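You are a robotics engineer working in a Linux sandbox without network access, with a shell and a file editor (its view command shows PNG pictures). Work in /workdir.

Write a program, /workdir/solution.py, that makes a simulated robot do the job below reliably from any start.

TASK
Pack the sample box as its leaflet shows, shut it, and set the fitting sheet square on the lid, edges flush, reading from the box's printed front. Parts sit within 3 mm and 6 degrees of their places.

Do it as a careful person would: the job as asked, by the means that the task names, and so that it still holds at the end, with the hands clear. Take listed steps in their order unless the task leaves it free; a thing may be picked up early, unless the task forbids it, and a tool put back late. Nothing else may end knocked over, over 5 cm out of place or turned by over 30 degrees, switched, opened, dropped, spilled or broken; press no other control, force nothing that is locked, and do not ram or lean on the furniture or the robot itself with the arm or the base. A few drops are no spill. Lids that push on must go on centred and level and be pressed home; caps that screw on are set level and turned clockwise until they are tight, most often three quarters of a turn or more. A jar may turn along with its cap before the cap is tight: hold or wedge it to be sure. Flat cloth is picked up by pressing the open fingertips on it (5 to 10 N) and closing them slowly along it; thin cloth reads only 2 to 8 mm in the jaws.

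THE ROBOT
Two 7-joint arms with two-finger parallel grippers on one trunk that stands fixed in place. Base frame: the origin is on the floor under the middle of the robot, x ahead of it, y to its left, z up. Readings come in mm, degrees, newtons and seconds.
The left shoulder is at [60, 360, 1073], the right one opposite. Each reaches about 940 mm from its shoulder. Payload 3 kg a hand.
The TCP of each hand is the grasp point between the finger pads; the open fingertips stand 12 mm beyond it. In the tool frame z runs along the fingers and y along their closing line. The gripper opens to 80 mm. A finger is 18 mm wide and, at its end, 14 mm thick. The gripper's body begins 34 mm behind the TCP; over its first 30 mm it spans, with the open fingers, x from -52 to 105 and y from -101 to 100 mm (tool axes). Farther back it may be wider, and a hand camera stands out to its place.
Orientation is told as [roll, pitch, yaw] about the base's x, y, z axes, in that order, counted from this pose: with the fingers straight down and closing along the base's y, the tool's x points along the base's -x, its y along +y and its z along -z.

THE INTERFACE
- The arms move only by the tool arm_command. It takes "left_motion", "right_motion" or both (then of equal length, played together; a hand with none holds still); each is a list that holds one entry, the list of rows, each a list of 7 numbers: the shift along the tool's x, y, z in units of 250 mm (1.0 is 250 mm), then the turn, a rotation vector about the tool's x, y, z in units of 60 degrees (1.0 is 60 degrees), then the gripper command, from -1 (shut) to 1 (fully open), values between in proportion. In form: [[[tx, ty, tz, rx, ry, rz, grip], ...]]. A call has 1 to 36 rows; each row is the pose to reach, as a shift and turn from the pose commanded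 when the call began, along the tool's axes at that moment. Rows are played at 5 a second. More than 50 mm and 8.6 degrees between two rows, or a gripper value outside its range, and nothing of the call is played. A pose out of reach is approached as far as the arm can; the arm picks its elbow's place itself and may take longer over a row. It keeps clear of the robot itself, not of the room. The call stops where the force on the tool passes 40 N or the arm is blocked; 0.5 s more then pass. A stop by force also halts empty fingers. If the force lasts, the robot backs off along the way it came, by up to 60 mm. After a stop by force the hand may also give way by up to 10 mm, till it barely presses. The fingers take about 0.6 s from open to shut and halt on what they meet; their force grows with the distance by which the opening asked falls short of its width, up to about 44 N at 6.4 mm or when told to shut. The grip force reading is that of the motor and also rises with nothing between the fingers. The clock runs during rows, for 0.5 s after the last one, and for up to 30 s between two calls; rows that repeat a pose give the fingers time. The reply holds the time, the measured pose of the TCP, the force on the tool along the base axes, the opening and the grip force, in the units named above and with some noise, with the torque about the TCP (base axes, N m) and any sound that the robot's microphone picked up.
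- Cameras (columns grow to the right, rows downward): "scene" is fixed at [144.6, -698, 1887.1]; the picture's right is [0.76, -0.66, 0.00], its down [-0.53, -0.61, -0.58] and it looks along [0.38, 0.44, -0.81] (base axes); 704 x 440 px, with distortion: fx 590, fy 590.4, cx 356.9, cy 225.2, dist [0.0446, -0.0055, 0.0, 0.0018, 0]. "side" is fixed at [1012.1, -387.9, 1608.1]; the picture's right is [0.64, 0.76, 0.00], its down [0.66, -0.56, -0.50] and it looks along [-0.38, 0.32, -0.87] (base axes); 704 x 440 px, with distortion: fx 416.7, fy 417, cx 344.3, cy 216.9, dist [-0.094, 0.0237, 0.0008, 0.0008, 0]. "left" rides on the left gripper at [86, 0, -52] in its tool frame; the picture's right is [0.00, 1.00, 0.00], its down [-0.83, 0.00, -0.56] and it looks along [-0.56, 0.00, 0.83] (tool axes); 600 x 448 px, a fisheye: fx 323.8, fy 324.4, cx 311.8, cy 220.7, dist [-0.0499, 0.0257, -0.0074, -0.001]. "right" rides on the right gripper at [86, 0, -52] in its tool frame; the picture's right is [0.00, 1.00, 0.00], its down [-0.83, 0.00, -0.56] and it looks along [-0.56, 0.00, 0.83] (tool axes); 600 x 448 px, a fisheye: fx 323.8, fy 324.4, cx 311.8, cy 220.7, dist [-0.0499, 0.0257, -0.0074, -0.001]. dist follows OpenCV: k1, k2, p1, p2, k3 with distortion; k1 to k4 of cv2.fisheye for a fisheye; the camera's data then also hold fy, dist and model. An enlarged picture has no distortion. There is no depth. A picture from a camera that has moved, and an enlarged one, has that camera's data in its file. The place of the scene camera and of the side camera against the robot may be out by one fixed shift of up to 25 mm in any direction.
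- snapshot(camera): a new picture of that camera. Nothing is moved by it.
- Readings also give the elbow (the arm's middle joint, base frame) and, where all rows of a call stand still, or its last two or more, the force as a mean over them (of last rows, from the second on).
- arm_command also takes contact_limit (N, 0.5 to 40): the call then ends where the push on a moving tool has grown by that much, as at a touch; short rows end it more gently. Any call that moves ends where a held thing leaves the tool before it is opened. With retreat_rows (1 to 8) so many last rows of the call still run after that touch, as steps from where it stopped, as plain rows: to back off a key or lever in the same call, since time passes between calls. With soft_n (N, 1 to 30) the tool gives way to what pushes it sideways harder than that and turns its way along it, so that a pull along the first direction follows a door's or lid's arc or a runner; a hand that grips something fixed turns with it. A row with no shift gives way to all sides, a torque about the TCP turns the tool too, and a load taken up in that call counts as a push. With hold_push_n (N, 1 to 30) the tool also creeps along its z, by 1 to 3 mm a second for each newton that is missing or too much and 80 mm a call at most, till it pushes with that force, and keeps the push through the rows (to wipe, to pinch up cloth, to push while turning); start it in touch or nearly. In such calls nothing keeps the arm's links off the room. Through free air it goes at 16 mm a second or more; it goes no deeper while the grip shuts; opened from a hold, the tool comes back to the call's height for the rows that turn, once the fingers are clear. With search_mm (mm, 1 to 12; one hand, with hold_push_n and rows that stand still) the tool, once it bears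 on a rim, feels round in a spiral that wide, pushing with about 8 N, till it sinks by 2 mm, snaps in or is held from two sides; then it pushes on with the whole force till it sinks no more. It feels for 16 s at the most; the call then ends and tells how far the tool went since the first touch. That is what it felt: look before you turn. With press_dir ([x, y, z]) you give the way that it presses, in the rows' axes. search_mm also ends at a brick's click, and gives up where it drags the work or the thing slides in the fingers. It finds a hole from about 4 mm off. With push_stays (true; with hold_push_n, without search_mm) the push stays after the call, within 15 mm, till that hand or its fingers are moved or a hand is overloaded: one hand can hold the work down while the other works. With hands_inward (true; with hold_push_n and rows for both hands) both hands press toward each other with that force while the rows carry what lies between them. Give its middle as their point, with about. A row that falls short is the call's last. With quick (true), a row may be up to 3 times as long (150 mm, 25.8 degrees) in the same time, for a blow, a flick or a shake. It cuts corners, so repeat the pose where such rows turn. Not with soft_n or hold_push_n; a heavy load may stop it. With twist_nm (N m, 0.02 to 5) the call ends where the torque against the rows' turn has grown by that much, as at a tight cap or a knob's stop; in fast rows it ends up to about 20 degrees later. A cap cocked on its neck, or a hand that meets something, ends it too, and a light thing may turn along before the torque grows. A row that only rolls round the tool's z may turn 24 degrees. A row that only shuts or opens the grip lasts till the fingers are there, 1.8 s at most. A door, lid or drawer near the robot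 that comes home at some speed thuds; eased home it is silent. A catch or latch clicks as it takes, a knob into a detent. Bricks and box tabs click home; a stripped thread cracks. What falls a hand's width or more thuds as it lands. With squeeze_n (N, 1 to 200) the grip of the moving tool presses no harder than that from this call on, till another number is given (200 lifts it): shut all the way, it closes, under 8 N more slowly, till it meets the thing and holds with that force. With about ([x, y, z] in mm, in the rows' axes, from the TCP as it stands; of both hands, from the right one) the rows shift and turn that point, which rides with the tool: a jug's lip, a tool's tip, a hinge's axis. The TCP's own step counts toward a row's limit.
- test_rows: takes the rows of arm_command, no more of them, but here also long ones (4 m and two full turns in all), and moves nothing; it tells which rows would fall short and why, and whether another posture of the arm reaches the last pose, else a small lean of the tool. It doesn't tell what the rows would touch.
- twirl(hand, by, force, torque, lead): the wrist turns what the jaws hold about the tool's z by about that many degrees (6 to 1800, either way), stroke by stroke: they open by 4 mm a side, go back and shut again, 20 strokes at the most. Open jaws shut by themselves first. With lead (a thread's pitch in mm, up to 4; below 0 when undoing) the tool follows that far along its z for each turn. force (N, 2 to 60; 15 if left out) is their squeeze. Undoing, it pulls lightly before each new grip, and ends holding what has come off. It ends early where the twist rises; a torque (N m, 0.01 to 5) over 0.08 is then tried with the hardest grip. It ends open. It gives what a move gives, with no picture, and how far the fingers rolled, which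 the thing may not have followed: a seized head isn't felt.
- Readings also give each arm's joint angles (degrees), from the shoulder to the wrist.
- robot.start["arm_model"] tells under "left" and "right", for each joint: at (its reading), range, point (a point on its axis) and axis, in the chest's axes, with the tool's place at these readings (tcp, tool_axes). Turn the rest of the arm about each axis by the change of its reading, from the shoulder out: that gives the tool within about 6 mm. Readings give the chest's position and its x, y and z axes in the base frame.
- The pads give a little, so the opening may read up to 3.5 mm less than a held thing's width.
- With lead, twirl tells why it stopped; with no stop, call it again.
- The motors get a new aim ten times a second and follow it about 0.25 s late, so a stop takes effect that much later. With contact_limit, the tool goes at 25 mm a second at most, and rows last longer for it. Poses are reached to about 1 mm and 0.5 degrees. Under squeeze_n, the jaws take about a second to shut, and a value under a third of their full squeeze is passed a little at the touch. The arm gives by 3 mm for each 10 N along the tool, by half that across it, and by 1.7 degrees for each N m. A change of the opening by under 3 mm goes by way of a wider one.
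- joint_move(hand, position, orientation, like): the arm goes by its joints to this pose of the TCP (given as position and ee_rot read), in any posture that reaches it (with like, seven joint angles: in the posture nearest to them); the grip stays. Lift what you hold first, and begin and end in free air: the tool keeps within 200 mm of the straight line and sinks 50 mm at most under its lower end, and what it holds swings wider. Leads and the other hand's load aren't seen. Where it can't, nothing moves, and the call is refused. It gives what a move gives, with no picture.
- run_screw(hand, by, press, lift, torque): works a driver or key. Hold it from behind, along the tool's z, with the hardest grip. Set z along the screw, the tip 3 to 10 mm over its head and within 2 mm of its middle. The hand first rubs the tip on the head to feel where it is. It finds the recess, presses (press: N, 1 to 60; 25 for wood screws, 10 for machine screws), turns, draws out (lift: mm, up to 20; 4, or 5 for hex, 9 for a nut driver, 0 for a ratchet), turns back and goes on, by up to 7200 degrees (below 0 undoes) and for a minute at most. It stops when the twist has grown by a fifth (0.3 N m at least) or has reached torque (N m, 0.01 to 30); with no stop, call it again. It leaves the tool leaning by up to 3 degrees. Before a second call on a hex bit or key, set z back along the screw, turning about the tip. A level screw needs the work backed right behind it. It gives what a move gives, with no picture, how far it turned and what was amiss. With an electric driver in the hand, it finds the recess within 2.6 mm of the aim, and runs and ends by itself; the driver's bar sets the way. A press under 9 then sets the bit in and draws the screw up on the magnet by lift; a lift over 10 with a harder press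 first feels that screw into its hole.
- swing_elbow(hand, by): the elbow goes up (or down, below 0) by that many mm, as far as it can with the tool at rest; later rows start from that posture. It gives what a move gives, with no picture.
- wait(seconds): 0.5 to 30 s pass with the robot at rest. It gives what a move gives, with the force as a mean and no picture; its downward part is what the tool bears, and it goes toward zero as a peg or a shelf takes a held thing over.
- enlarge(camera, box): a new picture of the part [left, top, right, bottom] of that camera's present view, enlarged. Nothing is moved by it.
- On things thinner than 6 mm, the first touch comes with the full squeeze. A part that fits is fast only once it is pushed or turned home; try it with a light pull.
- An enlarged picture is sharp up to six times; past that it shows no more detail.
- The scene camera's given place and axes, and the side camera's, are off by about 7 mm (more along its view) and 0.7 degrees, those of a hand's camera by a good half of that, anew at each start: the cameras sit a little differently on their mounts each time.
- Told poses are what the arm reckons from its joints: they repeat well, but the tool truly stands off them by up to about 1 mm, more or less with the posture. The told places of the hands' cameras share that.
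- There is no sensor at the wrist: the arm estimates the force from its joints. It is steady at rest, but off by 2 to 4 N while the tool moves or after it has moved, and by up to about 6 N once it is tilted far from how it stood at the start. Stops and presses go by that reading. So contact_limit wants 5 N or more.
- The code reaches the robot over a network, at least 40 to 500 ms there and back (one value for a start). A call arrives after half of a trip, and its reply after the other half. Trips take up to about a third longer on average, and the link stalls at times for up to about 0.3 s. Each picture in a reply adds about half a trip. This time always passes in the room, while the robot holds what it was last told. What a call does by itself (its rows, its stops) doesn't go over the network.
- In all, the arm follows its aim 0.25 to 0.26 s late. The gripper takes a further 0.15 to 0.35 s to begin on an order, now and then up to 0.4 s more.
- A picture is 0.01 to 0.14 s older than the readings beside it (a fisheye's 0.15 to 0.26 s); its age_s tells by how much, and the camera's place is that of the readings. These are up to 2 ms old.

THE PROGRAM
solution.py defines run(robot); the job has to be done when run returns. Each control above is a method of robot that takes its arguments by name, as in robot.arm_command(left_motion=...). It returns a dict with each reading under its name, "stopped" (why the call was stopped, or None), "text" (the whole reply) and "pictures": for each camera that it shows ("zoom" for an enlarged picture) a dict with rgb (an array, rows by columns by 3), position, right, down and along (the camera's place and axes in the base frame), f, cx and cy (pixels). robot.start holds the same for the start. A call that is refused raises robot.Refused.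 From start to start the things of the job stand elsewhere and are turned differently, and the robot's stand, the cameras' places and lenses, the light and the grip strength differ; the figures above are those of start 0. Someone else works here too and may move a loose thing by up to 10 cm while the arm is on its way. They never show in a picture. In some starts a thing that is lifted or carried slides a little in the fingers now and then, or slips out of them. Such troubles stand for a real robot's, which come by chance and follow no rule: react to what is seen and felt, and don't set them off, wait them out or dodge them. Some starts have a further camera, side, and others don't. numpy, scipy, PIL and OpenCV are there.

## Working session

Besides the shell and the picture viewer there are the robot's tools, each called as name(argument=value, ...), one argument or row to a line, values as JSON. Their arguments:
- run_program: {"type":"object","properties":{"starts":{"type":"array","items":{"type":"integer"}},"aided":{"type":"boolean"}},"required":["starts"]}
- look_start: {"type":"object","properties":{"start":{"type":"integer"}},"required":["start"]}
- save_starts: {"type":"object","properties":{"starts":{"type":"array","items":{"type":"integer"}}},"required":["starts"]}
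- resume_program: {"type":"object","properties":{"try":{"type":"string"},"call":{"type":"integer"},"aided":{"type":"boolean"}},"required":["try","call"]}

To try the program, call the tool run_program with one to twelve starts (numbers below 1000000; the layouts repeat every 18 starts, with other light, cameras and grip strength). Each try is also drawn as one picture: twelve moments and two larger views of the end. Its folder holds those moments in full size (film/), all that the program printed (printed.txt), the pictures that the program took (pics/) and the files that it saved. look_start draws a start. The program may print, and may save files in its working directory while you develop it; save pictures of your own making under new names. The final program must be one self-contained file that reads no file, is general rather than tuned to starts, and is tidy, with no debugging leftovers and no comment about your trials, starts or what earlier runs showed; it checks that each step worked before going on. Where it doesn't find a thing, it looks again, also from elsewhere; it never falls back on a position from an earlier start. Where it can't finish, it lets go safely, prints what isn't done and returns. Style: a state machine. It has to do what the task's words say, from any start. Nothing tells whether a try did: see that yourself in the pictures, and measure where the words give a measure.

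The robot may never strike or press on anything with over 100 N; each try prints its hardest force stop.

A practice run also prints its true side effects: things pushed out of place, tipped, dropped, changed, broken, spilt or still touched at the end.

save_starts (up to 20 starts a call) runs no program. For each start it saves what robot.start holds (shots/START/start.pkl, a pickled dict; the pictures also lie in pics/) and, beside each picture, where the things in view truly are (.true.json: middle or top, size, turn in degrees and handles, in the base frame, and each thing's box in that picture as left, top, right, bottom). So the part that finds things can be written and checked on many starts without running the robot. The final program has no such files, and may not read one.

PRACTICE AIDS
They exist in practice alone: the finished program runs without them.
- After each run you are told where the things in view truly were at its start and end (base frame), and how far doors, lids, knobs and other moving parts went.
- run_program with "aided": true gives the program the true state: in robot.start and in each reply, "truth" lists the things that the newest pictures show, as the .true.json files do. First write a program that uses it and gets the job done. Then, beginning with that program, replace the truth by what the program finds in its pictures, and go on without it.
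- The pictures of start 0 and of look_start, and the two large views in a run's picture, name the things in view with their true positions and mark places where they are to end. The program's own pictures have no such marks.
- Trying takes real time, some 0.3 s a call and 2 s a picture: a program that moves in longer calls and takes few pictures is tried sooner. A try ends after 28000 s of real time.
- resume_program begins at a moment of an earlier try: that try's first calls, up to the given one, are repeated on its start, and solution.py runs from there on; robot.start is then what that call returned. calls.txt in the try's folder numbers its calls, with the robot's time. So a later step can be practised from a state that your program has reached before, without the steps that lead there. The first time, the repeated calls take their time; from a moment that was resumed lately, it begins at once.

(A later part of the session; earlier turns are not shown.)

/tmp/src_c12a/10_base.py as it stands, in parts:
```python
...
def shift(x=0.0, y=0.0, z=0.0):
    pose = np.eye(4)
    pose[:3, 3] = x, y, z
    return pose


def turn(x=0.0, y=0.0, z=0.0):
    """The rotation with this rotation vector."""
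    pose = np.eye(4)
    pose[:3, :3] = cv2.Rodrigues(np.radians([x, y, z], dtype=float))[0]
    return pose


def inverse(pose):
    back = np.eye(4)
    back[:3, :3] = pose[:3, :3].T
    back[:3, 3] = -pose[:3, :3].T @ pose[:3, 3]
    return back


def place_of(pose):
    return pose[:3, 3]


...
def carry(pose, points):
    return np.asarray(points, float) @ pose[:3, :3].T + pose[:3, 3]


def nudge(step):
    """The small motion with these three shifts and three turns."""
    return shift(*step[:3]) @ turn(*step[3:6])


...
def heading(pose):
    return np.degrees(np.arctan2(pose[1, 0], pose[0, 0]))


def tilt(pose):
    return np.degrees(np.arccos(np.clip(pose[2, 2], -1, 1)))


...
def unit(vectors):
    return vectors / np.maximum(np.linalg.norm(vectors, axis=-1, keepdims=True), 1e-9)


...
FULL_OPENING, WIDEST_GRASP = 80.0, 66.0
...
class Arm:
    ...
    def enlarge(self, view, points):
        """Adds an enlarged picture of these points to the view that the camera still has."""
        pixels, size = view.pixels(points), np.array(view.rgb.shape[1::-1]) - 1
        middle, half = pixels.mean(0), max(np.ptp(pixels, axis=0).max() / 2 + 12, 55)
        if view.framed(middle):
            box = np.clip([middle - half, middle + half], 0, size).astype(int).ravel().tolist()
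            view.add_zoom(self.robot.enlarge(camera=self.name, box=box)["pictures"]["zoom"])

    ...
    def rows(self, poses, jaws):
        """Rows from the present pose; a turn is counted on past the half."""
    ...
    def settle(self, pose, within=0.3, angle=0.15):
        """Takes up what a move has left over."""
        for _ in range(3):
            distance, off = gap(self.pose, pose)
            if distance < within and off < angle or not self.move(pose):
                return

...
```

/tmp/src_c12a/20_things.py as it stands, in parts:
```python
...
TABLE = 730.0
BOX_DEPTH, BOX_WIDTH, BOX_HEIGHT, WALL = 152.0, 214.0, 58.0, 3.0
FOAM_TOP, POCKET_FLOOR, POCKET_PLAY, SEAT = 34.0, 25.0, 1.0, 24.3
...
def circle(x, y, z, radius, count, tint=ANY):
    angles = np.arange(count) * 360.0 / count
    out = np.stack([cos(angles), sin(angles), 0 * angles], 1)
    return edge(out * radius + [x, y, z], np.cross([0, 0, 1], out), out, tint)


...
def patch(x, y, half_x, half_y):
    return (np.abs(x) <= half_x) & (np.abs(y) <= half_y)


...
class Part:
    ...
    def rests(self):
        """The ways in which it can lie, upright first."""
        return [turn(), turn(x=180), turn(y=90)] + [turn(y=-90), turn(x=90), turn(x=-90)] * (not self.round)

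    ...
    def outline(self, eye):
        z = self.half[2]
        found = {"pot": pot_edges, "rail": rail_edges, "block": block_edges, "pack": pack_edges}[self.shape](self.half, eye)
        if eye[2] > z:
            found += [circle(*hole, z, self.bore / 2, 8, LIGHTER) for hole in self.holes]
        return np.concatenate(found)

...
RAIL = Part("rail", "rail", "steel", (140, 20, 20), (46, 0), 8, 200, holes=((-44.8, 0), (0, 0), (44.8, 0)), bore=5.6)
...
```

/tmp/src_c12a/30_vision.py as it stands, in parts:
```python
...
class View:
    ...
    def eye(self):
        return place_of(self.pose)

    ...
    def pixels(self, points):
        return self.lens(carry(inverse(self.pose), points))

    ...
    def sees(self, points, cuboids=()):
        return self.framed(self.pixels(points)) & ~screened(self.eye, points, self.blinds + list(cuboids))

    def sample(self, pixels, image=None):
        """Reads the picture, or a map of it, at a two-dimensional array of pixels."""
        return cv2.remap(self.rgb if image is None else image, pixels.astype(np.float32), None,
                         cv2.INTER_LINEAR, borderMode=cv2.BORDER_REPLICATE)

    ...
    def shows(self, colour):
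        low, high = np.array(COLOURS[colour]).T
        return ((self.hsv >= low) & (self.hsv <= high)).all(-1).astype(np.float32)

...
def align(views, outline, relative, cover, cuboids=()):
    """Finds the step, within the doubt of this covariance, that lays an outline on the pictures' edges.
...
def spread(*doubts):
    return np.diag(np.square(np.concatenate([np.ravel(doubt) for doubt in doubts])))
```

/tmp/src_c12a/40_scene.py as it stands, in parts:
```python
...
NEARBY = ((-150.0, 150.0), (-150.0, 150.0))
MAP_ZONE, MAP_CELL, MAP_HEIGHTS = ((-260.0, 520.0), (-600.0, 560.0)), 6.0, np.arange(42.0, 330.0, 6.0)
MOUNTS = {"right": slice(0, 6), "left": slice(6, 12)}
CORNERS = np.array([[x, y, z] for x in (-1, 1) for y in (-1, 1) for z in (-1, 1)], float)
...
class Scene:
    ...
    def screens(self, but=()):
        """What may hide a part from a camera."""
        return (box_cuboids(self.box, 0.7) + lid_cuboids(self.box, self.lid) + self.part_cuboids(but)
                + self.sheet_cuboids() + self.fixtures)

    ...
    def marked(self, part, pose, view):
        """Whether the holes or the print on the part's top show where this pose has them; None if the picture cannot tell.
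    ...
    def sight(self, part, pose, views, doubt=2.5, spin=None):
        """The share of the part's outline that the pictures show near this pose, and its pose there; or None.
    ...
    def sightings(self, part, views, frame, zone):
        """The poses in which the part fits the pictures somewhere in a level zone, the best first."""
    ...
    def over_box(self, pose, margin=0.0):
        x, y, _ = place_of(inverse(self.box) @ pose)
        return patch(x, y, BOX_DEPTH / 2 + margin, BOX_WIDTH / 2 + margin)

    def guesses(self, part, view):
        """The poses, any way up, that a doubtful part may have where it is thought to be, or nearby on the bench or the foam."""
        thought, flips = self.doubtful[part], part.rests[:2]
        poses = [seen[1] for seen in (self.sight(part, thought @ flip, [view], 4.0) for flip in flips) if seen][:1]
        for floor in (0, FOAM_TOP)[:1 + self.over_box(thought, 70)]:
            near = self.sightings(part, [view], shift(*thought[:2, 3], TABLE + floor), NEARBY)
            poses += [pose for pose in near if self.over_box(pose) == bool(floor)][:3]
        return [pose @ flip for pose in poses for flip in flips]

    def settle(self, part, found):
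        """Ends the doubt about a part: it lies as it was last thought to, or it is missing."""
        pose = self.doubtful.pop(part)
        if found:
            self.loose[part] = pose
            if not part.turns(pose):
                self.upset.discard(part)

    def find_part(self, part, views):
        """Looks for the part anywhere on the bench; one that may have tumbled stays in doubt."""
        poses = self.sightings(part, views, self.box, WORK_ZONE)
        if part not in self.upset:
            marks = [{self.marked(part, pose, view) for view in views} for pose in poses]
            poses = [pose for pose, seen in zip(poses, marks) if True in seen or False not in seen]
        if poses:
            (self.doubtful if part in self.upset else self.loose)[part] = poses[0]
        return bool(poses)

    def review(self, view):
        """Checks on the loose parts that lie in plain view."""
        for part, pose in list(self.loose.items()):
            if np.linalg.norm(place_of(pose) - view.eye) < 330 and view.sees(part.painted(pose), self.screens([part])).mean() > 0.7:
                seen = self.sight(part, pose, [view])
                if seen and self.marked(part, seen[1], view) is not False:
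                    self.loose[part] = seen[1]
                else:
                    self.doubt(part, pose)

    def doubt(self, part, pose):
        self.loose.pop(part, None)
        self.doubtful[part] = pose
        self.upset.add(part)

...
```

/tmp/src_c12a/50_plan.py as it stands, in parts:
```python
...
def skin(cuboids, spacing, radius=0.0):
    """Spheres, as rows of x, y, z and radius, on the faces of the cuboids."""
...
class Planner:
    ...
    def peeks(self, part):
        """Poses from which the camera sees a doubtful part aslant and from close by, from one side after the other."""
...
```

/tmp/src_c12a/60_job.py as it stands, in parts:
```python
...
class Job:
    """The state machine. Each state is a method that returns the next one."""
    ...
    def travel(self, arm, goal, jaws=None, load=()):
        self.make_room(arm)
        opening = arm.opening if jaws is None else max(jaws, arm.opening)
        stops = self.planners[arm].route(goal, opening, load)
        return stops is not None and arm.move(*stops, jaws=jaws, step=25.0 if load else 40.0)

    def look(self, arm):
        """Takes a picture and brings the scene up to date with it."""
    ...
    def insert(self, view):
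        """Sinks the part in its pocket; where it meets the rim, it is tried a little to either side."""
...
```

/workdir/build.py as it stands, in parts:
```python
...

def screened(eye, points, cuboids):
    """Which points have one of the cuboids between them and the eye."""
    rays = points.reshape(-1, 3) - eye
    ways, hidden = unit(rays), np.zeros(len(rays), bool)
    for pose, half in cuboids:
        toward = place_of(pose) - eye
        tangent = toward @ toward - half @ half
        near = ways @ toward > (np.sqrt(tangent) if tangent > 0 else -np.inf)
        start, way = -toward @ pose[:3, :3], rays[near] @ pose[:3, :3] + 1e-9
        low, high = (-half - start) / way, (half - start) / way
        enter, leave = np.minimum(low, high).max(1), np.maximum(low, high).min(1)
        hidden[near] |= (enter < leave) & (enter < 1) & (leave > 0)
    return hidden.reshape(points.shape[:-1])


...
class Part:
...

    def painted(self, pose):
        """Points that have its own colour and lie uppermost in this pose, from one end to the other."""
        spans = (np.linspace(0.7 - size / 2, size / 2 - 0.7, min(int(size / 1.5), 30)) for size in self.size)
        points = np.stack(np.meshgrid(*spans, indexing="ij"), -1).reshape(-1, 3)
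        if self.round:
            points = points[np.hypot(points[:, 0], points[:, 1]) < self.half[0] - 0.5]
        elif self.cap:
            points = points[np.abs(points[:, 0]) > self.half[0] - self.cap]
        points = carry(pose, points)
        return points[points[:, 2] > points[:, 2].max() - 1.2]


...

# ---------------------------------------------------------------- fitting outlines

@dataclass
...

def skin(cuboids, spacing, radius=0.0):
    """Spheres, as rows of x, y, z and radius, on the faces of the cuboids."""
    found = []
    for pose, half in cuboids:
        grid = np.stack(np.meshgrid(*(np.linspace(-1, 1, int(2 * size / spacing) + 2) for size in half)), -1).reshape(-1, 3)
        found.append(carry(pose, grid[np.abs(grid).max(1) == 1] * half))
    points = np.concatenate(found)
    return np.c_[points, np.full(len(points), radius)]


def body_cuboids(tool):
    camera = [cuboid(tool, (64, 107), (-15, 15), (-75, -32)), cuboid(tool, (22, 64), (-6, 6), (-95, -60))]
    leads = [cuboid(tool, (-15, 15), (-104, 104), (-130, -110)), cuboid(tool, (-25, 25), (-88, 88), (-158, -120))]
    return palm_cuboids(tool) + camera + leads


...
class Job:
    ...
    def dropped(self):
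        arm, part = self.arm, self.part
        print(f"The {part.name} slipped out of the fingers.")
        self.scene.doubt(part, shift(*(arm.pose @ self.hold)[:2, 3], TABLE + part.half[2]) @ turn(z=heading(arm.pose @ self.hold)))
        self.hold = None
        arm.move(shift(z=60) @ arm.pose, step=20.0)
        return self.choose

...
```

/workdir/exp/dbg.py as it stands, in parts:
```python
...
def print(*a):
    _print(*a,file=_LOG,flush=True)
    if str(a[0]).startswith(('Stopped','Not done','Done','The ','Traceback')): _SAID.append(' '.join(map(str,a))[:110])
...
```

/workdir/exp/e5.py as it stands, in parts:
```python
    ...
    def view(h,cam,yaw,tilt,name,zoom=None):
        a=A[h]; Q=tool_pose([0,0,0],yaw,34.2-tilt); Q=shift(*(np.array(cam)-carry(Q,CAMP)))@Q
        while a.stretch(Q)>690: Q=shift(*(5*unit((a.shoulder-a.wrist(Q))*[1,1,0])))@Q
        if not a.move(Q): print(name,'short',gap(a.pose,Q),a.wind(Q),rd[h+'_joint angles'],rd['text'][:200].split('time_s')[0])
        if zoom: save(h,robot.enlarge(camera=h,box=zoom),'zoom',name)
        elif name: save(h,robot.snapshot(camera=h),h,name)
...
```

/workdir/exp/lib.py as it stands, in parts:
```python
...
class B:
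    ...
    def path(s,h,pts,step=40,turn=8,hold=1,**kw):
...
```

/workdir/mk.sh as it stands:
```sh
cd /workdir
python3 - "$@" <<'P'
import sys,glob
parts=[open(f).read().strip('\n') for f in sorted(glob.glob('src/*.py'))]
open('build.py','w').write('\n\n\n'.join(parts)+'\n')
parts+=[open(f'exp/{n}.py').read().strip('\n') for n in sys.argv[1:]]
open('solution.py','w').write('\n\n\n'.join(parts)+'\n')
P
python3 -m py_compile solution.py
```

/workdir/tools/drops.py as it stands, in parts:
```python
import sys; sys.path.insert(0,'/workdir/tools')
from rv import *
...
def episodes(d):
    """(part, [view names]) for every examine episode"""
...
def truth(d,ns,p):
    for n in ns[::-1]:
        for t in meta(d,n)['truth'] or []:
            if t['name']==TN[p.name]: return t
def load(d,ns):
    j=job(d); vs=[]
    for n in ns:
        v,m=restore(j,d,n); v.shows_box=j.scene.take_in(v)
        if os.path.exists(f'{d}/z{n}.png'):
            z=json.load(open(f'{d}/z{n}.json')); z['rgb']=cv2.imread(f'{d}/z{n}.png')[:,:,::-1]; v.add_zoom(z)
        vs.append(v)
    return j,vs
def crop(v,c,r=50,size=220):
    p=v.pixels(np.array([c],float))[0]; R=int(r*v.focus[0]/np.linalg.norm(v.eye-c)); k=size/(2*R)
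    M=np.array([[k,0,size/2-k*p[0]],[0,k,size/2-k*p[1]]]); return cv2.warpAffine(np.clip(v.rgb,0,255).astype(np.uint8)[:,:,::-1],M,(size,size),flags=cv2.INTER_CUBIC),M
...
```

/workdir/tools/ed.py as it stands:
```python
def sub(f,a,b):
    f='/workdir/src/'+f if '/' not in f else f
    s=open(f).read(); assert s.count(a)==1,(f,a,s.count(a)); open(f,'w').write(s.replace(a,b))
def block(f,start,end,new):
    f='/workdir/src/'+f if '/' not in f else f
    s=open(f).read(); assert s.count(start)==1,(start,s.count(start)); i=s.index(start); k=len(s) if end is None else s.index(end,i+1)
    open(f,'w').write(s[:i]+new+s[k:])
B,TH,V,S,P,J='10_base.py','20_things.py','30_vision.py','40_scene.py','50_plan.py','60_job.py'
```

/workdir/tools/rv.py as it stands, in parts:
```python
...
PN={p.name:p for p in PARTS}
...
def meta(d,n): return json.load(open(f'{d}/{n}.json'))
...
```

```bash
cd /workdir && cat > /tmp/e1.py <<'E'
import sys; sys.path.insert(0,'/workdir/tools')
from ed import *
# skin moves to the geometry
block(P,'def skin(cuboids','def body_cuboids','')
sub(B,'def screened(eye','''def skin(cuboids, spacing, radius=0.0):
    """Spheres, as rows of x, y, z and radius, on the faces of the cuboids."""
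    found = []
    for pose, half in cuboids:
        grid = np.stack(np.meshgrid(*(np.linspace(-1, 1, int(2 * size / spacing) + 2) for size in half)), -1).reshape(-1, 3)
        found.append(carry(pose, grid[np.abs(grid).max(1) == 1] * half))
    points = np.concatenate(found)
    return np.c_[points, np.full(len(points), radius)]


def screened(eye''')
sub(TH,'''    def painted(self, pose):''','''    def coat(self):
        """For each of its colours, points just under the surface that has it."""
        points = skin([(np.eye(4), self.half - 1)], 5.0)[:, :3]
        if self.round:
            points[:, :2] = unit(points[:, :2]) * np.abs(points[:, :2]).max(1, keepdims=True)
        bare = np.abs(points[:, 0]) < self.half[0] - self.cap
        return {self.colour: points[~bare], "steel": points[bare][::3]} if self.cap else {self.colour: points}

    def painted(self, pose):''')
sub(V,'''# ---------------------------------------------------------------- fitting outlines
''','''def anneal(score, places, size, groups=6):
    """Poses of a thing of this size that score well, one from each of several searches that begin at these places.

    score(places, turns) rates many poses at once.
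    """
    random = np.random.default_rng(0)
    found = []
    for _ in range(groups):
        middles = random.choice(places, 800)
        turns = Rotation.random(len(middles), random)
        for reach in np.geomspace(7.0, 0.7, 12):
            middles = middles + random.normal(0, reach, middles.shape)
            turns = Rotation.from_rotvec(random.normal(0, reach, middles.shape) * 2 / size) * turns
            best = np.argsort(-score(middles, turns.as_matrix()))[:40].repeat(10)
            middles, turns = middles[best], turns[best]
        found.append(shift(*middles[0]) @ turn(*turns[0].as_rotvec(degrees=True)))
    return found


# ---------------------------------------------------------------- fitting outlines
''')
block(S,'    def guesses(self, part, view)','    def settle(self','''    def guesses(self, part, view):
        """The poses, any way up, that a doubtful part may have where it is thought to be, or nearby on the bench."""
        thought, flips = self.doubtful[part], part.rests[:2]
        poses = [seen[1] for seen in (self.sight(part, thought @ flip, [view], 4.0) for flip in flips) if seen][:1]
        near = self.sightings(part, [view], shift(*thought[:2, 3], TABLE), NEARBY)
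        poses += [pose for pose in near if not self.over_box(pose)][:3]
        return [pose @ flip for pose in poses for flip in flips]

    def evidence(self, part, colour, points, view):
        """What the picture says for or against this colour at each point; little, where a known thing lies behind it."""
        def beyond(height):
            return view.eye + (points - view.eye) * (TABLE + height - view.eye[2]) / (points[..., 2:] - view.eye[2])

        x, y, _ = np.moveaxis(carry(inverse(self.box), beyond(FOAM_TOP)), -1, 0)
        ends = np.where(patch(x, y, BOX_DEPTH / 2, BOX_WIDTH / 2)[..., None], beyond(FOAM_TOP), beyond(0))
        known = screened(view.eye, ends, [(pose, half + 1.5) for pose, half in self.screens([part])[1:]])
        shown = view.sample(view.pixels(points), view.shows(colour))
        return view.sees(points, self.screens([part])) * (shown * (2 - 0.7 * known) - 1)

    def perches(self, part, views):
        """The poses, at any slant, in which a doubtful part may rest in the box or on something else nearby."""
        corner, coat = np.r_[self.doubtful[part][:2, 3] - PERCH_CELL * PERCH_GRID[:2] / 2, TABLE], part.coat()
        points = corner + PERCH_CELL * np.moveaxis(np.indices(PERCH_GRID), 0, -1).reshape(-1, PERCH_GRID[2], 3)
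        maps = [sum(self.evidence(part, colour, points, view) for view in views).reshape(PERCH_GRID) for colour in coat]

        def score(places, turns):
            cells = (np.moveaxis(turns @ body.T + (places - corner)[..., None], 1, 0) / PERCH_CELL for body in coat.values())
            return sum(ndimage.map_coordinates(values, at, order=1, cval=-1).sum(1) for values, at in zip(maps, cells))

        likely = np.argsort(-ndimage.uniform_filter(np.maximum(maps[0], 0) ** 2, 3).ravel())[:1000]
        poses = []
        for rough in anneal(score, points.reshape(-1, 3)[likely], max(part.size)):
            for start in (rough @ rest for rest in (part.rests[:2] if part.round else [turn(x=roll) for roll in range(0, 360, 90)])):
                fit = align(views, part.outline, lambda view, step: inverse(view.pose) @ start @ nudge(step),
                            spread([2.0] * 3, 10.0, [200 / part.size[0]] * 2), self.screens([part]))
                poses.append((fit.score - 0.4 * (fit.samples - fit.matched), start @ nudge(fit.step), fit))
        return sorted(poses, key=lambda entry: -entry[0])

''')
sub(S,'MOUNTS = ','PERCH_CELL, PERCH_GRID = 3.0, np.array([84, 84, 36])\nMOUNTS = ')
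sub(J,'''        self.scene.doubt(part, shift(*(arm.pose @ self.hold)[:2, 3], TABLE + part.half[2]) @ turn(z=heading(arm.pose @ self.hold)))
''','''        held = arm.pose @ self.hold
        floor = TABLE + FOAM_TOP * self.scene.over_box(held, 10)
        self.scene.doubt(part, shift(*held[:2, 3], floor + part.half[2]) @ turn(z=heading(held)))
''')
E
python3 /tmp/e1.py && cat > exp/allzoom.py <<'E'
def _examine(j):
    arm, scene = j.right, j.scene; part = next(iter(scene.doubtful))
    if part not in _DROPPED: return _ex(j)
    for tool in j.planners[arm].peeks(part):
        j.travel(arm, tool, FULL_OPENING); v=j.look(arm); c=_tr(part)[0]
        arm.enlarge(v, np.array(c)+CORNERS*np.array([1,1,.5])*max(part.size)/2*.9)
    print('   truth',_tr(part))
_ex=Job.examine; Job.examine=_examine
E
sh mk.sh dbg dropbox allzoom
```

```text
(no output)
```

run_program(
  starts=[98,116,134,152,170,188,100,118,136,154],
  aided=true,
)

```text
start 98: the program ran to its end; ended at 201 s after 123 calls; force stops 0; side effects: none; picture: runs/049_start98/film.png
truly, at the start (base frame, mm): white sample box middle [621.0, -33.0, 759.0], turned -83.0 degrees; sample rail middle [794.0, -274.0, 740.0], turned 100.0 degrees; large show block middle [716.0, -212.0, 743.0], turned -67.0 degrees; medium show block middle [510.0, -344.0, 741.0], turned 4.0 degrees; small show block middle [621.0, -208.0, 740.0], turned 87.0 degrees; yellow grease pot middle [496.0, -194.0, 744.0], turned -152.0 degrees; white cap pot middle [636.0, -328.0, 743.0], turned 80.0 degrees; orange seal pack middle [569.0, -259.0, 742.0], turned 96.0 degrees; fitting sheet middle [659.0, 192.0, 765.0], turned 5.0 degrees; blue camera head middle [572.0, -438.0, 779.0], turned -90.0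 degrees; green magnet head middle [634.0, -438.0, 781.0], turned -90.0 degrees; red probe head middle [696.0, -438.0, 775.0], turned -90.0 degrees; tool block middle [665.0, -438.0, 763.0], turned -90.0 degrees; yellow nozzle head middle [758.0, -438.0, 776.0], turned -90.0 degrees; dock post middle [645.0, -528.0, 775.0], turned -94.0 degrees; dock post middle [745.0, -528.0, 775.0], turned -85.0 degrees
truly, at the end (base frame, mm): white sample box middle [624.0, -32.0, 759.0], turned -82.0 degrees; sample rail middle [671.0, -26.0, 764.0], turned 97.0 degrees; large show block middle [585.0, 12.0, 777.0], turned -34.0 degrees; medium show block middle [626.0, -45.0, 765.0], turned 97.0 degrees; small show block middle [634.0, -104.0, 764.0], turned 98.0 degrees; yellow grease pot middle [496.0, -194.0, 744.0], turned -152.0 degrees; white cap pot middle [636.0, -328.0, 743.0], turned 80.0 degrees; orange seal pack middle [569.0, -259.0, 742.0], turned 96.0 degrees; fitting sheet middle [659.0, 192.0, 765.0], turned 5.0 degrees; blue camera head middle [572.0, -438.0, 779.0], turned -90.0 degrees; green magnet head middle [634.0, -438.0, 781.0], turned -90.0 degrees; red probe head middle [696.0, -438.0, 775.0], turned -90.0 degrees; dock post middle [645.0, -528.0, 775.0], turned -94.0 degrees; tool block middle [665.0, -438.0, 763.0], turned -90.0 degrees
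truly, parts that move: sample box lid turns from 0 (shut) to 150 (open) degrees: 150 at the start, 150 to 150 on the way, 150 at the end
The large block slipped out of the fingers. | Not done: pack the large block, pack the white pot, pack the orange pack, pack the yellow pot, shut the lid, s

start 116: the program ran to its end; ended at 296 s after 179 calls; force stops 0; side effects: none; picture: runs/049_start116/film.png
truly, at the start (base frame, mm): white sample box middle [621.0, -32.0, 759.0], turned -83.0 degrees; sample rail middle [794.0, -274.0, 740.0], turned 100.0 degrees; large show block middle [716.0, -212.0, 743.0], turned -67.0 degrees; medium show block middle [510.0, -344.0, 741.0], turned 4.0 degrees; small show block middle [621.0, -208.0, 740.0], turned 87.0 degrees; yellow grease pot middle [496.0, -194.0, 744.0], turned -152.0 degrees; white cap pot middle [637.0, -328.0, 743.0], turned 80.0 degrees; orange seal pack middle [569.0, -259.0, 742.0], turned 96.0 degrees; fitting sheet middle [659.0, 192.0, 765.0], turned 5.0 degrees; blue camera head middle [572.0, -438.0, 779.0], turned -90.0 degrees; green magnet head middle [634.0, -438.0, 781.0], turned -90.0 degrees; red probe head middle [696.0, -438.0, 775.0], turned -90.0 degrees; tool block middle [665.0, -438.0, 763.0], turned -90.0 degrees; sheet rest middle [659.0, 192.0, 747.0], turned -79.0 degrees; dock post middle [645.0, -528.0, 775.0], turned -94.0 degrees; yellow nozzle head middle [758.0, -438.0, 776.0], turned -90.0 degrees
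truly, at the end (base frame, mm): white sample box middle [623.0, -32.0, 759.0], turned -83.0 degrees; sample rail middle [668.0, -26.0, 764.0], turned 98.0 degrees; large show block middle [721.0, -211.0, 743.0], turned -70.0 degrees; medium show block middle [624.0, -45.0, 765.0], turned -82.0 degrees; small show block middle [632.0, -103.0, 764.0], turned 97.0 degrees; yellow grease pot middle [496.0, -194.0, 744.0], turned -152.0 degrees; white cap pot middle [637.0, -328.0, 743.0], turned 80.0 degrees; orange seal pack middle [569.0, -259.0, 742.0], turned 96.0 degrees; fitting sheet middle [659.0, 192.0, 765.0], turned 5.0 degrees; blue camera head middle [572.0, -438.0, 779.0], turned -90.0 degrees; green magnet head middle [634.0, -438.0, 781.0], turned -90.0 degrees; red probe head middle [696.0, -438.0, 775.0], turned -90.0 degrees; dock post middle [645.0, -528.0, 775.0], turned -94.0 degrees; tool block middle [665.0, -438.0, 763.0], turned -90.0 degrees
truly, parts that move: sample box lid turns from 0 (shut) to 150 (open) degrees: 150 at the start, 150 to 150 on the way, 150 at the end
The small block slipped out of the fingers. | The medium block slipped out of the fingers. | The large block slipped out of the fingers. | The large block slipped out of the fingers. | Not done: pack the large block, pack the white pot, pack the orange pack, pack the yellow pot, shut the lid, s

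start 134: the program ran to its end; ended at 210 s after 125 calls; force stops 0; side effects: none; picture: runs/049_start134/film.png
truly, at the start (base frame, mm): white sample box middle [621.0, -32.0, 759.0], turned -83.0 degrees; sample rail middle [794.0, -274.0, 740.0], turned 100.0 degrees; large show block middle [716.0, -212.0, 743.0], turned -67.0 degrees; medium show block middle [510.0, -344.0, 741.0], turned 4.0 degrees; small show block middle [621.0, -208.0, 740.0], turned 87.0 degrees; yellow grease pot middle [496.0, -194.0, 744.0], turned -152.0 degrees; white cap pot middle [637.0, -328.0, 743.0], turned 80.0 degrees; orange seal pack middle [569.0, -259.0, 742.0], turned 96.0 degrees; fitting sheet middle [659.0, 192.0, 765.0], turned 5.0 degrees; blue camera head middle [572.0, -438.0, 779.0], turned -90.0 degrees; green magnet head middle [634.0, -438.0, 781.0], turned -90.0 degrees; red probe head middle [696.0, -438.0, 775.0], turned -90.0 degrees; tool block middle [665.0, -438.0, 763.0], turned -90.0 degrees; dock post middle [645.0, -528.0, 775.0], turned -94.0 degrees; sheet rest middle [659.0, 192.0, 747.0], turned -79.0 degrees; sample box lid middle [766.0, -13.0, 827.0], turned to 150.0 degrees (shut 0.0, open 150.0)
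truly, at the end (base frame, mm): white sample box middle [625.0, -32.0, 759.0], turned -82.0 degrees; sample rail middle [670.0, -26.0, 764.0], turned 99.0 degrees; large show block middle [641.0, -100.0, 787.0], turned -14.0 degrees; medium show block middle [627.0, -44.0, 765.0], turned 98.0 degrees; small show block middle [636.0, -103.0, 764.0], turned 98.0 degrees; yellow grease pot middle [496.0, -194.0, 744.0], turned -152.0 degrees; white cap pot middle [637.0, -328.0, 743.0], turned 80.0 degrees; orange seal pack middle [569.0, -259.0, 742.0], turned 96.0 degrees; fitting sheet middle [659.0, 192.0, 765.0], turned 5.0 degrees; blue camera head middle [572.0, -438.0, 779.0], turned -90.0 degrees; green magnet head middle [634.0, -438.0, 781.0], turned -90.0 degrees; red probe head middle [696.0, -438.0, 775.0], turned -90.0 degrees; dock post middle [645.0, -528.0, 775.0], turned -94.0 degrees; tool block middle [665.0, -438.0, 763.0], turned -90.0 degrees
truly, parts that move: sample box lid turns from 0 (shut) to 150 (open) degrees: 150 at the start, 150 to 150 on the way, 150 at the end
The large block slipped out of the fingers. | Not done: pack the large block, pack the white pot, pack the orange pack, pack the yellow pot, shut the lid, s

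start 152: the program ran to its end; ended at 193 s after 98 calls; force stops 0; side effects: none; picture: runs/049_start152/film.png
truly, at the start (base frame, mm): white sample box middle [621.0, -32.0, 759.0], turned -83.0 degrees; sample rail middle [794.0, -274.0, 740.0], turned 100.0 degrees; large show block middle [716.0, -212.0, 743.0], turned -67.0 degrees; medium show block middle [510.0, -344.0, 741.0], turned 4.0 degrees; small show block middle [621.0, -208.0, 740.0], turned 87.0 degrees; yellow grease pot middle [496.0, -194.0, 744.0], turned -152.0 degrees; white cap pot middle [637.0, -328.0, 743.0], turned 80.0 degrees; orange seal pack middle [569.0, -259.0, 742.0], turned 96.0 degrees; fitting sheet middle [659.0, 192.0, 765.0], turned 5.0 degrees; sample box lid middle [766.0, -13.0, 827.0], turned to 150.0 degrees (shut 0.0, open 150.0); sheet rest middle [659.0, 192.0, 747.0], turned -79.0 degrees; blue camera head middle [572.0, -438.0, 779.0], turned -90.0 degrees; green magnet head middle [634.0, -438.0, 781.0], turned -90.0 degrees; red probe head middle [696.0, -438.0, 775.0], turned -90.0 degrees; tool block middle [665.0, -438.0, 763.0], turned -90.0 degrees; dock post middle [645.0, -528.0, 775.0], turned -94.0 degrees
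truly, at the end (base frame, mm): white sample box middle [622.0, -32.0, 759.0], turned -83.0 degrees; sample rail middle [668.0, -26.0, 764.0], turned 98.0 degrees; large show block middle [716.0, -212.0, 743.0], turned -67.0 degrees; medium show block middle [510.0, -344.0, 741.0], turned 4.0 degrees; small show block middle [602.0, -112.0, 783.0], turned -64.0 degrees; yellow grease pot middle [496.0, -194.0, 744.0], turned -152.0 degrees; white cap pot middle [637.0, -328.0, 743.0], turned 80.0 degrees; orange seal pack middle [569.0, -259.0, 742.0], turned 96.0 degrees; fitting sheet middle [659.0, 192.0, 765.0], turned 5.0 degrees; blue camera head middle [572.0, -438.0, 779.0], turned -90.0 degrees; green magnet head middle [634.0, -438.0, 781.0], turned -90.0 degrees; red probe head middle [696.0, -438.0, 775.0], turned -90.0 degrees; dock post middle [645.0, -528.0, 775.0], turned -94.0 degrees; tool block middle [665.0, -438.0, 763.0], turned -90.0 degrees
truly, parts that move: sample box lid turns from 0 (shut) to 150 (open) degrees: 150 at the start, 150 to 150 on the way, 150 at the end
The small block slipped out of the fingers. | Not done: pack the small block, pack the medium block, pack the large block, pack the white pot, pack the oran

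start 170: the program ran to its end; ended at 118 s after 54 calls; force stops 0; side effects: none; picture: runs/049_start170/film.png
truly, at the start (base frame, mm): white sample box middle [621.0, -32.0, 759.0], turned -83.0 degrees; sample rail middle [794.0, -274.0, 740.0], turned 100.0 degrees; large show block middle [716.0, -212.0, 743.0], turned -67.0 degrees; medium show block middle [510.0, -344.0, 741.0], turned 4.0 degrees; small show block middle [621.0, -208.0, 740.0], turned 87.0 degrees; yellow grease pot middle [496.0, -194.0, 744.0], turned -152.0 degrees; white cap pot middle [637.0, -328.0, 743.0], turned 80.0 degrees; orange seal pack middle [569.0, -259.0, 742.0], turned 96.0 degrees; fitting sheet middle [659.0, 192.0, 765.0], turned 5.0 degrees; blue camera head middle [572.0, -438.0, 779.0], turned -90.0 degrees; green magnet head middle [634.0, -438.0, 781.0], turned -90.0 degrees; sample box lid middle [766.0, -13.0, 827.0], turned to 150.0 degrees (shut 0.0, open 150.0); red probe head middle [696.0, -438.0, 775.0], turned -90.0 degrees; tool block middle [665.0, -438.0, 763.0], turned -90.0 degrees; dock post middle [645.0, -528.0, 775.0], turned -94.0 degrees; sheet rest middle [659.0, 192.0, 747.0], turned -79.0 degrees
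truly, at the end (base frame, mm): white sample box middle [621.0, -32.0, 759.0], turned -83.0 degrees; sample rail middle [650.0, -91.0, 784.0], turned 126.0 degrees; large show block middle [716.0, -212.0, 743.0], turned -67.0 degrees; medium show block middle [510.0, -344.0, 741.0], turned 4.0 degrees; small show block middle [621.0, -208.0, 740.0], turned 87.0 degrees; yellow grease pot middle [496.0, -194.0, 744.0], turned -152.0 degrees; white cap pot middle [637.0, -328.0, 743.0], turned 80.0 degrees; orange seal pack middle [569.0, -259.0, 742.0], turned 96.0 degrees; fitting sheet middle [659.0, 192.0, 765.0], turned 5.0 degrees; blue camera head middle [572.0, -438.0, 779.0], turned -90.0 degrees; green magnet head middle [634.0, -438.0, 781.0], turned -90.0 degrees; red probe head middle [696.0, -438.0, 775.0], turned -90.0 degrees; dock post middle [645.0, -528.0, 775.0], turned -94.0 degrees; tool block middle [665.0, -438.0, 763.0], turned -90.0 degrees
truly, parts that move: sample box lid turns from 0 (shut) to 150 (open) degrees: 150 at the start, 150 to 150 on the way, 150 at the end
The rail slipped out of the fingers. | Not done: pack the rail, pack the small block, pack the medium block, pack the large block, pack the white pot

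start 188: the program ran to its end; ended at 109 s after 54 calls; force stops 0; side effects: none; picture: runs/049_start188/film.png
truly, at the start (base frame, mm): white sample box middle [621.0, -33.0, 759.0], turned -83.0 degrees; sample rail middle [794.0, -274.0, 740.0], turned 100.0 degrees; large show block middle [716.0, -212.0, 743.0], turned -67.0 degrees; medium show block middle [510.0, -344.0, 741.0], turned 4.0 degrees; small show block middle [621.0, -208.0, 740.0], turned 87.0 degrees; yellow grease pot middle [496.0, -194.0, 744.0], turned -152.0 degrees; white cap pot middle [636.0, -328.0, 743.0], turned 80.0 degrees; orange seal pack middle [569.0, -259.0, 742.0], turned 96.0 degrees; fitting sheet middle [659.0, 192.0, 765.0], turned 5.0 degrees; blue camera head middle [572.0, -438.0, 779.0], turned -90.0 degrees; green magnet head middle [634.0, -438.0, 781.0], turned -90.0 degrees; sheet rest middle [659.0, 192.0, 747.0], turned -79.0 degrees; sample box lid middle [766.0, -14.0, 827.0], turned to 150.0 degrees (shut 0.0, open 150.0); red probe head middle [696.0, -438.0, 775.0], turned -90.0 degrees; tool block middle [665.0, -438.0, 763.0], turned -90.0 degrees; dock post middle [645.0, -528.0, 775.0], turned -94.0 degrees
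truly, at the end (base frame, mm): white sample box middle [621.0, -33.0, 759.0], turned -83.0 degrees; sample rail middle [639.0, -98.0, 786.0], turned 108.0 degrees; large show block middle [716.0, -212.0, 743.0], turned -67.0 degrees; medium show block middle [510.0, -344.0, 741.0], turned 4.0 degrees; small show block middle [621.0, -208.0, 740.0], turned 87.0 degrees; yellow grease pot middle [496.0, -194.0, 744.0], turned -152.0 degrees; white cap pot middle [636.0, -328.0, 743.0], turned 80.0 degrees; orange seal pack middle [569.0, -259.0, 742.0], turned 96.0 degrees; fitting sheet middle [659.0, 192.0, 765.0], turned 5.0 degrees; blue camera head middle [572.0, -438.0, 779.0], turned -90.0 degrees; green magnet head middle [634.0, -438.0, 781.0], turned -90.0 degrees; red probe head middle [696.0, -438.0, 775.0], turned -90.0 degrees; dock post middle [645.0, -528.0, 775.0], turned -94.0 degrees; tool block middle [665.0, -438.0, 763.0], turned -90.0 degrees
truly, parts that move: sample box lid turns from 0 (shut) to 150 (open) degrees: 150 at the start, 150 to 150 on the way, 150 at the end
The rail slipped out of the fingers. | Not done: pack the rail, pack the small block, pack the medium block, pack the large block, pack the white pot

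start 100: the program ran to its end; ended at 276 s after 140 calls; force stops 0; side effects: none; picture: runs/049_start100/film.png
truly, at the start (base frame, mm): white sample box middle [596.0, -53.0, 759.0], turned -79.0 degrees; sample rail middle [791.0, -312.0, 740.0], turned -91.0 degrees; large show block middle [691.0, -271.0, 743.0], turned -143.0 degrees; medium show block middle [866.0, -291.0, 741.0], turned -96.0 degrees; small show block middle [597.0, -349.0, 740.0], turned 125.0 degrees; yellow grease pot middle [476.0, -316.0, 744.0], turned -56.0 degrees; white cap pot middle [744.0, -357.0, 743.0], turned -140.0 degrees; orange seal pack middle [585.0, -265.0, 742.0], turned -101.0 degrees; fitting sheet middle [615.0, 190.0, 765.0], turned -17.0 degrees; sample box lid middle [739.0, -25.0, 827.0], turned to 150.0 degrees (shut 0.0, open 150.0); sheet rest middle [615.0, 190.0, 747.0], turned -101.0 degrees; blue camera head middle [572.0, -438.0, 779.0], turned -90.0 degrees; green magnet head middle [634.0, -438.0, 781.0], turned -90.0 degrees; red probe head middle [696.0, -438.0, 775.0], turned -90.0 degrees; tool block middle [665.0, -438.0, 763.0], turned -90.0 degrees; sample box leaflet middle [1013.0, -46.0, 863.0], turned -92.0 degrees
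truly, at the end (base frame, mm): white sample box middle [599.0, -51.0, 759.0], turned -79.0 degrees; sample rail middle [645.0, -43.0, 764.0], turned 100.0 degrees; large show block middle [550.0, -70.0, 786.0], turned -64.0 degrees; medium show block middle [601.0, -64.0, 765.0], turned 100.0 degrees; small show block middle [612.0, -121.0, 764.0], turned -79.0 degrees; yellow grease pot middle [476.0, -316.0, 744.0], turned -56.0 degrees; white cap pot middle [744.0, -357.0, 743.0], turned -140.0 degrees; orange seal pack middle [585.0, -265.0, 742.0], turned -101.0 degrees; fitting sheet middle [615.0, 190.0, 765.0], turned -17.0 degrees; blue camera head middle [572.0, -438.0, 779.0], turned -90.0 degrees; green magnet head middle [634.0, -438.0, 781.0], turned -90.0 degrees; red probe head middle [696.0, -438.0, 775.0], turned -90.0 degrees; dock post middle [645.0, -528.0, 775.0], turned -94.0 degrees; tool block middle [665.0, -438.0, 763.0], turned -90.0 degrees
truly, parts that move: sample box lid turns from 0 (shut) to 150 (open) degrees: 150 at the start, 150 to 150 on the way, 150 at the end
The medium block slipped out of the fingers. | The large block slipped out of the fingers. | Not done: pack the large block, pack the white pot, pack the orange pack, pack the yellow pot, shut the lid, s

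start 118: the program ran to its end; ended at 242 s after 141 calls; force stops 0; side effects: none; picture: runs/049_start118/film.png
truly, at the start (base frame, mm): white sample box middle [596.0, -53.0, 759.0], turned -79.0 degrees; sample rail middle [791.0, -312.0, 740.0], turned -91.0 degrees; large show block middle [691.0, -271.0, 743.0], turned -142.0 degrees; medium show block middle [866.0, -290.0, 741.0], turned -96.0 degrees; small show block middle [597.0, -349.0, 740.0], turned 125.0 degrees; yellow grease pot middle [477.0, -316.0, 744.0], turned -56.0 degrees; white cap pot middle [744.0, -357.0, 743.0], turned -140.0 degrees; orange seal pack middle [585.0, -265.0, 742.0], turned -101.0 degrees; fitting sheet middle [615.0, 190.0, 765.0], turned -17.0 degrees; sheet rest middle [615.0, 190.0, 747.0], turned -101.0 degrees; sample box lid middle [739.0, -25.0, 827.0], turned to 150.0 degrees (shut 0.0, open 150.0); blue camera head middle [572.0, -438.0, 779.0], turned -90.0 degrees; green magnet head middle [634.0, -438.0, 781.0], turned -90.0 degrees; red probe head middle [696.0, -438.0, 775.0], turned -90.0 degrees; tool block middle [665.0, -438.0, 763.0], turned -90.0 degrees; dock post middle [645.0, -528.0, 775.0], turned -94.0 degrees
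truly, at the end (base frame, mm): white sample box middle [598.0, -52.0, 759.0], turned -79.0 degrees; sample rail middle [642.0, -44.0, 764.0], turned 101.0 degrees; large show block middle [579.0, 2.0, 777.0], turned -67.0 degrees; medium show block middle [600.0, -66.0, 765.0], turned 101.0 degrees; small show block middle [611.0, -123.0, 764.0], turned -79.0 degrees; yellow grease pot middle [477.0, -316.0, 744.0], turned -56.0 degrees; white cap pot middle [744.0, -357.0, 743.0], turned -140.0 degrees; orange seal pack middle [585.0, -265.0, 742.0], turned -101.0 degrees; fitting sheet middle [615.0, 190.0, 765.0], turned -17.0 degrees; blue camera head middle [572.0, -438.0, 779.0], turned -90.0 degrees; green magnet head middle [634.0, -438.0, 781.0], turned -90.0 degrees; red probe head middle [696.0, -438.0, 775.0], turned -90.0 degrees; dock post middle [645.0, -528.0, 775.0], turned -94.0 degrees; tool block middle [665.0, -438.0, 763.0], turned -90.0 degrees
truly, parts that move: sample box lid turns from 0 (shut) to 150 (open) degrees: 150 at the start, 150 to 150 on the way, 150 at the end
The large block slipped out of the fingers. | The large block slipped out of the fingers. | Not done: pack the large block, pack the white pot, pack the orange pack, pack the yellow pot, shut the lid, s

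start 136: the program ran to its end; ended at 282 s after 128 calls; force stops 0; side effects: none; picture: runs/049_start136/film.png
truly, at the start (base frame, mm): white sample box middle [596.0, -53.0, 759.0], turned -79.0 degrees; sample rail middle [791.0, -312.0, 740.0], turned -91.0 degrees; large show block middle [691.0, -271.0, 743.0], turned -143.0 degrees; medium show block middle [866.0, -291.0, 741.0], turned -96.0 degrees; small show block middle [597.0, -349.0, 740.0], turned 125.0 degrees; yellow grease pot middle [476.0, -316.0, 744.0], turned -56.0 degrees; white cap pot middle [744.0, -357.0, 743.0], turned -140.0 degrees; orange seal pack middle [585.0, -265.0, 742.0], turned -101.0 degrees; fitting sheet middle [615.0, 190.0, 765.0], turned -17.0 degrees; blue camera head middle [572.0, -438.0, 779.0], turned -90.0 degrees; green magnet head middle [634.0, -438.0, 781.0], turned -90.0 degrees; red probe head middle [696.0, -438.0, 775.0], turned -90.0 degrees; sheet rest middle [615.0, 190.0, 747.0], turned -101.0 degrees; tool block middle [665.0, -438.0, 763.0], turned -90.0 degrees; sample box lid middle [739.0, -25.0, 827.0], turned to 150.0 degrees (shut 0.0, open 150.0); dock post middle [645.0, -528.0, 775.0], turned -94.0 degrees
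truly, at the end (base frame, mm): white sample box middle [598.0, -52.0, 759.0], turned -79.0 degrees; sample rail middle [643.0, -44.0, 764.0], turned -79.0 degrees; large show block middle [691.0, -271.0, 743.0], turned -143.0 degrees; medium show block middle [614.0, -67.0, 776.0], turned -41.0 degrees; small show block middle [611.0, -123.0, 764.0], turned -79.0 degrees; yellow grease pot middle [476.0, -316.0, 744.0], turned -56.0 degrees; white cap pot middle [744.0, -357.0, 743.0], turned -140.0 degrees; orange seal pack middle [585.0, -265.0, 742.0], turned -101.0 degrees; fitting sheet middle [615.0, 190.0, 765.0], turned -17.0 degrees; blue camera head middle [572.0, -438.0, 779.0], turned -90.0 degrees; green magnet head middle [634.0, -438.0, 781.0], turned -90.0 degrees; red probe head middle [696.0, -438.0, 775.0], turned -90.0 degrees; dock post middle [645.0, -528.0, 775.0], turned -94.0 degrees; tool block middle [665.0, -438.0, 763.0], turned -90.0 degrees
truly, parts that move: sample box lid turns from 0 (shut) to 150 (open) degrees: 150 at the start, 150 to 150 on the way, 150 at the end
The medium block slipped out of the fingers. | Not done: pack the medium block, pack the large block, pack the white pot, pack the orange pack, pack the yell

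start 154: the program ran to its end; ended at 306 s after 208 calls; force stops 0; side effects: none; picture: runs/049_start154/film.png
truly, at the start (base frame, mm): white sample box middle [596.0, -53.0, 759.0], turned -79.0 degrees; sample rail middle [791.0, -312.0, 740.0], turned -91.0 degrees; large show block middle [691.0, -271.0, 743.0], turned -142.0 degrees; medium show block middle [866.0, -290.0, 741.0], turned -96.0 degrees; small show block middle [597.0, -349.0, 740.0], turned 125.0 degrees; yellow grease pot middle [477.0, -316.0, 744.0], turned -56.0 degrees; white cap pot middle [744.0, -357.0, 743.0], turned -140.0 degrees; orange seal pack middle [585.0, -265.0, 742.0], turned -101.0 degrees; fitting sheet middle [615.0, 190.0, 765.0], turned -17.0 degrees; sheet rest middle [615.0, 190.0, 747.0], turned -101.0 degrees; sample box lid middle [739.0, -25.0, 827.0], turned to 150.0 degrees (shut 0.0, open 150.0); blue camera head middle [572.0, -438.0, 779.0], turned -90.0 degrees; green magnet head middle [634.0, -438.0, 781.0], turned -90.0 degrees; tool block middle [665.0, -438.0, 763.0], turned -90.0 degrees; red probe head middle [696.0, -438.0, 775.0], turned -90.0 degrees; dock post middle [645.0, -528.0, 775.0], turned -94.0 degrees
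truly, at the end (base frame, mm): white sample box middle [599.0, -55.0, 759.0], turned -79.0 degrees; sample rail middle [645.0, -46.0, 764.0], turned 101.0 degrees; large show block middle [588.0, 2.0, 767.0], turned -79.0 degrees; medium show block middle [600.0, -67.0, 765.0], turned -79.0 degrees; small show block middle [612.0, -126.0, 764.0], turned -79.0 degrees; yellow grease pot middle [477.0, -316.0, 744.0], turned -56.0 degrees; white cap pot middle [564.0, -125.0, 767.0], turned 144.0 degrees; orange seal pack middle [557.0, -69.0, 778.0], turned 99.0 degrees; fitting sheet middle [615.0, 190.0, 765.0], turned -17.0 degrees; blue camera head middle [572.0, -438.0, 779.0], turned -90.0 degrees; green magnet head middle [634.0, -438.0, 781.0], turned -90.0 degrees; red probe head middle [696.0, -438.0, 775.0], turned -90.0 degrees; dock post middle [645.0, -528.0, 775.0], turned -94.0 degrees; tool block middle [665.0, -438.0, 763.0], turned -90.0 degrees
truly, parts that move: sample box lid turns from 0 (shut) to 150 (open) degrees: 150 at the start, 150 to 150 on the way, 150 at the end
The orange pack slipped out of the fingers. | Not done: pack the orange pack, pack the yellow pot, shut the lid, set the sheet on the lid
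```

```bash
cd /workdir && cat > tools/t_perch.py <<'E'
import sys; sys.path.insert(0,'/workdir/tools')
from drops import *
from multiprocessing import Pool
def one(d):
    p,ns=episodes(d)[-1]; t=truth(d,ns,p); j,vs=load(d,ns); sc=j.scene
    sc.doubtful={PN[k]:np.array(x) for k,x in meta(d,ns[0])['doubtful'].items()}
    t0=time.time(); r=sc.perches(p,vs); dt=time.time()-t0
    s=f"{d[-12:]} {p.name} n={len(vs)} truth {t['centre']} {t['yaw']} {t['tilt']} {dt:.1f}s"
    for w,pose,fit in r[:1]+r[5:6]+r[11:12]: s+=f"\n    {w:.0f} {fit.share:.2f} d={place_of(pose)-t['centre']} yaw {heading(pose):.0f} tilt {tilt(pose):.0f} marks {[sc.marked(p,pose,v) for v in vs]}"
    ims=[]
    for v in vs:
        im,M=crop(v,t['centre'],85 if p is RAIL else 50,200); pose=r[0][1]
        e=p.outline(carry(inverse(pose),v.eye)); P=carry(pose,e[:,0]); P=P[v.sees(P,sc.screens([p]))]
        for u in v.pixels(P)@M[:,:2].T+M[:,2]: cv2.circle(im,(int(u[0]*16),int(u[1]*16)),12,(255,0,255),-1,cv2.LINE_AA,4)
        ims.append(im)
    return s,np.hstack((ims+[ims[0]*0]*3)[:4])
if __name__=='__main__':
    out=Pool(2).map(one,sys.argv[1:],1); rows=[o[1] for o in out]; print('\n'.join(o[0] for o in out))
    if len(rows)%2: rows.append(rows[0]*0)
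    h=len(rows)//2; cv2.imwrite('/tmp/a.png',np.hstack([np.vstack(rows[:h]),np.vstack(rows[h:])]))
E
export OMP_NUM_THREADS=1 OPENBLAS_NUM_THREADS=1; python3 tools/t_perch.py runs/049_start{98,134,152,170,188,100,118,136,154}
```

```text
/049_start98 large block n=4 truth [585.0, 12.0, 777.0] -34.0 0 4.3s
    471 0.92 d=[-0.1  -0.06  0.31] yaw -34 tilt 0 marks [True, True, True, True]
    259 0.88 d=[-0.1  -0.07 -0.34] yaw -34 tilt 180 marks [None, None, None, None]
    108 0.56 d=[ 4.8   7.25 -8.82] yaw -34 tilt 90 marks [False, None, None, None]
049_start134 large block n=4 truth [641.0, -100.0, 787.0] -14.0 0 4.6s
    508 0.93 d=[0.11 0.18 0.31] yaw -13 tilt 0 marks [True, True, True, True]
    300 0.89 d=[ 0.11  0.18 -0.33] yaw 167 tilt 180 marks [None, None, None, None]
    -0 0.36 d=[-1.9  -3.76  4.17] yaw -14 tilt 113 marks [None, None, None, None]
049_start152 small block n=4 truth [602.0, -112.0, 783.0] -64.0 90 2.2s
    6 0.49 d=[  8.13  -0.38 -32.78] yaw 15 tilt 75 marks [None, None, None, None]
    0 0.00 d=[-14.46  13.91 -37.71] yaw 45 tilt 92 marks [None, None, None, None]
    0 0.00 d=[-18.23   7.93 -36.49] yaw -35 tilt 92 marks [None, None, None, None]
049_start170 rail n=4 truth [650.0, -91.0, 784.0] 126.0 19 3.8s
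    293 0.84 d=[0.47 0.22 0.72] yaw 125 tilt 18 marks [True, True, True, True]
    161 0.62 d=[1.17 0.96 1.47] yaw 125 tilt 88 marks [False, None, False, None]
    95 0.51 d=[-1.38  4.63  0.15] yaw -55 tilt 88 marks [False, None, False, None]
049_start188 rail n=4 truth [639.0, -98.0, 786.0] 108.0 19 3.7s
    271 0.81 d=[-0.27  0.26  0.14] yaw 108 tilt 19 marks [True, True, True, True]
    151 0.63 d=[0.55 0.73 1.04] yaw 108 tilt 93 marks [False, None, False, None]
    107 0.54 d=[-1.03  5.55 -0.69] yaw 108 tilt 93 marks [False, None, False, None]
049_start100 large block n=4 truth [550.0, -70.0, 786.0] -64.0 90 3.8s
    0 0.00 d=[ 12.34 -26.31 -38.25] yaw -67 tilt 171 marks [None, None, None, None]
    0 0.00 d=[ 30.23 -21.37 -38.68] yaw 149 tilt 178 marks [None, None, None, None]
    -19 0.22 d=[ 16.1  -14.35 -38.07] yaw -44 tilt 165 marks [None, None, None, None]
049_start118 large block n=4 truth [579.0, 2.0, 777.0] -67.0 0 4.6s
    501 0.98 d=[-0.06  0.59 -0.17] yaw -67 tilt 0 marks [True, True, True, True]
    281 0.96 d=[-0.    0.62 -0.74] yaw -67 tilt 180 marks [None, None, None, None]
    85 0.46 d=[-1.92 -0.17 -0.35] yaw -67 tilt 0 marks [True, True, True, True]
049_start136 medium block n=4 truth [614.0, -67.0, 776.0] -41.0 24 4.4s
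    439 0.95 d=[ 0.54 -0.65  0.63] yaw -41 tilt 24 marks [True, True, True, True]
    437 0.95 d=[ 0.54 -0.65  0.61] yaw 139 tilt 24 marks [True, True, True, True]
    244 0.93 d=[ 0.79 -0.61  0.03] yaw 139 tilt 156 marks [None, None, None, None]
049_start154 orange pack n=4 truth [557.0, -69.0, 778.0] 99.0 131 2.4s
    10 0.47 d=[ -3.39   1.77 -26.45] yaw -90 tilt 18 marks [None, None, None, None]
    -13 0.26 d=[  3.13   2.24 -28.83] yaw -78 tilt 63 marks [None, None, None, None]
    -15 0.25 d=[  2.13   3.3  -25.96] yaw -80 tilt 147 marks [None, None, None, None]
```

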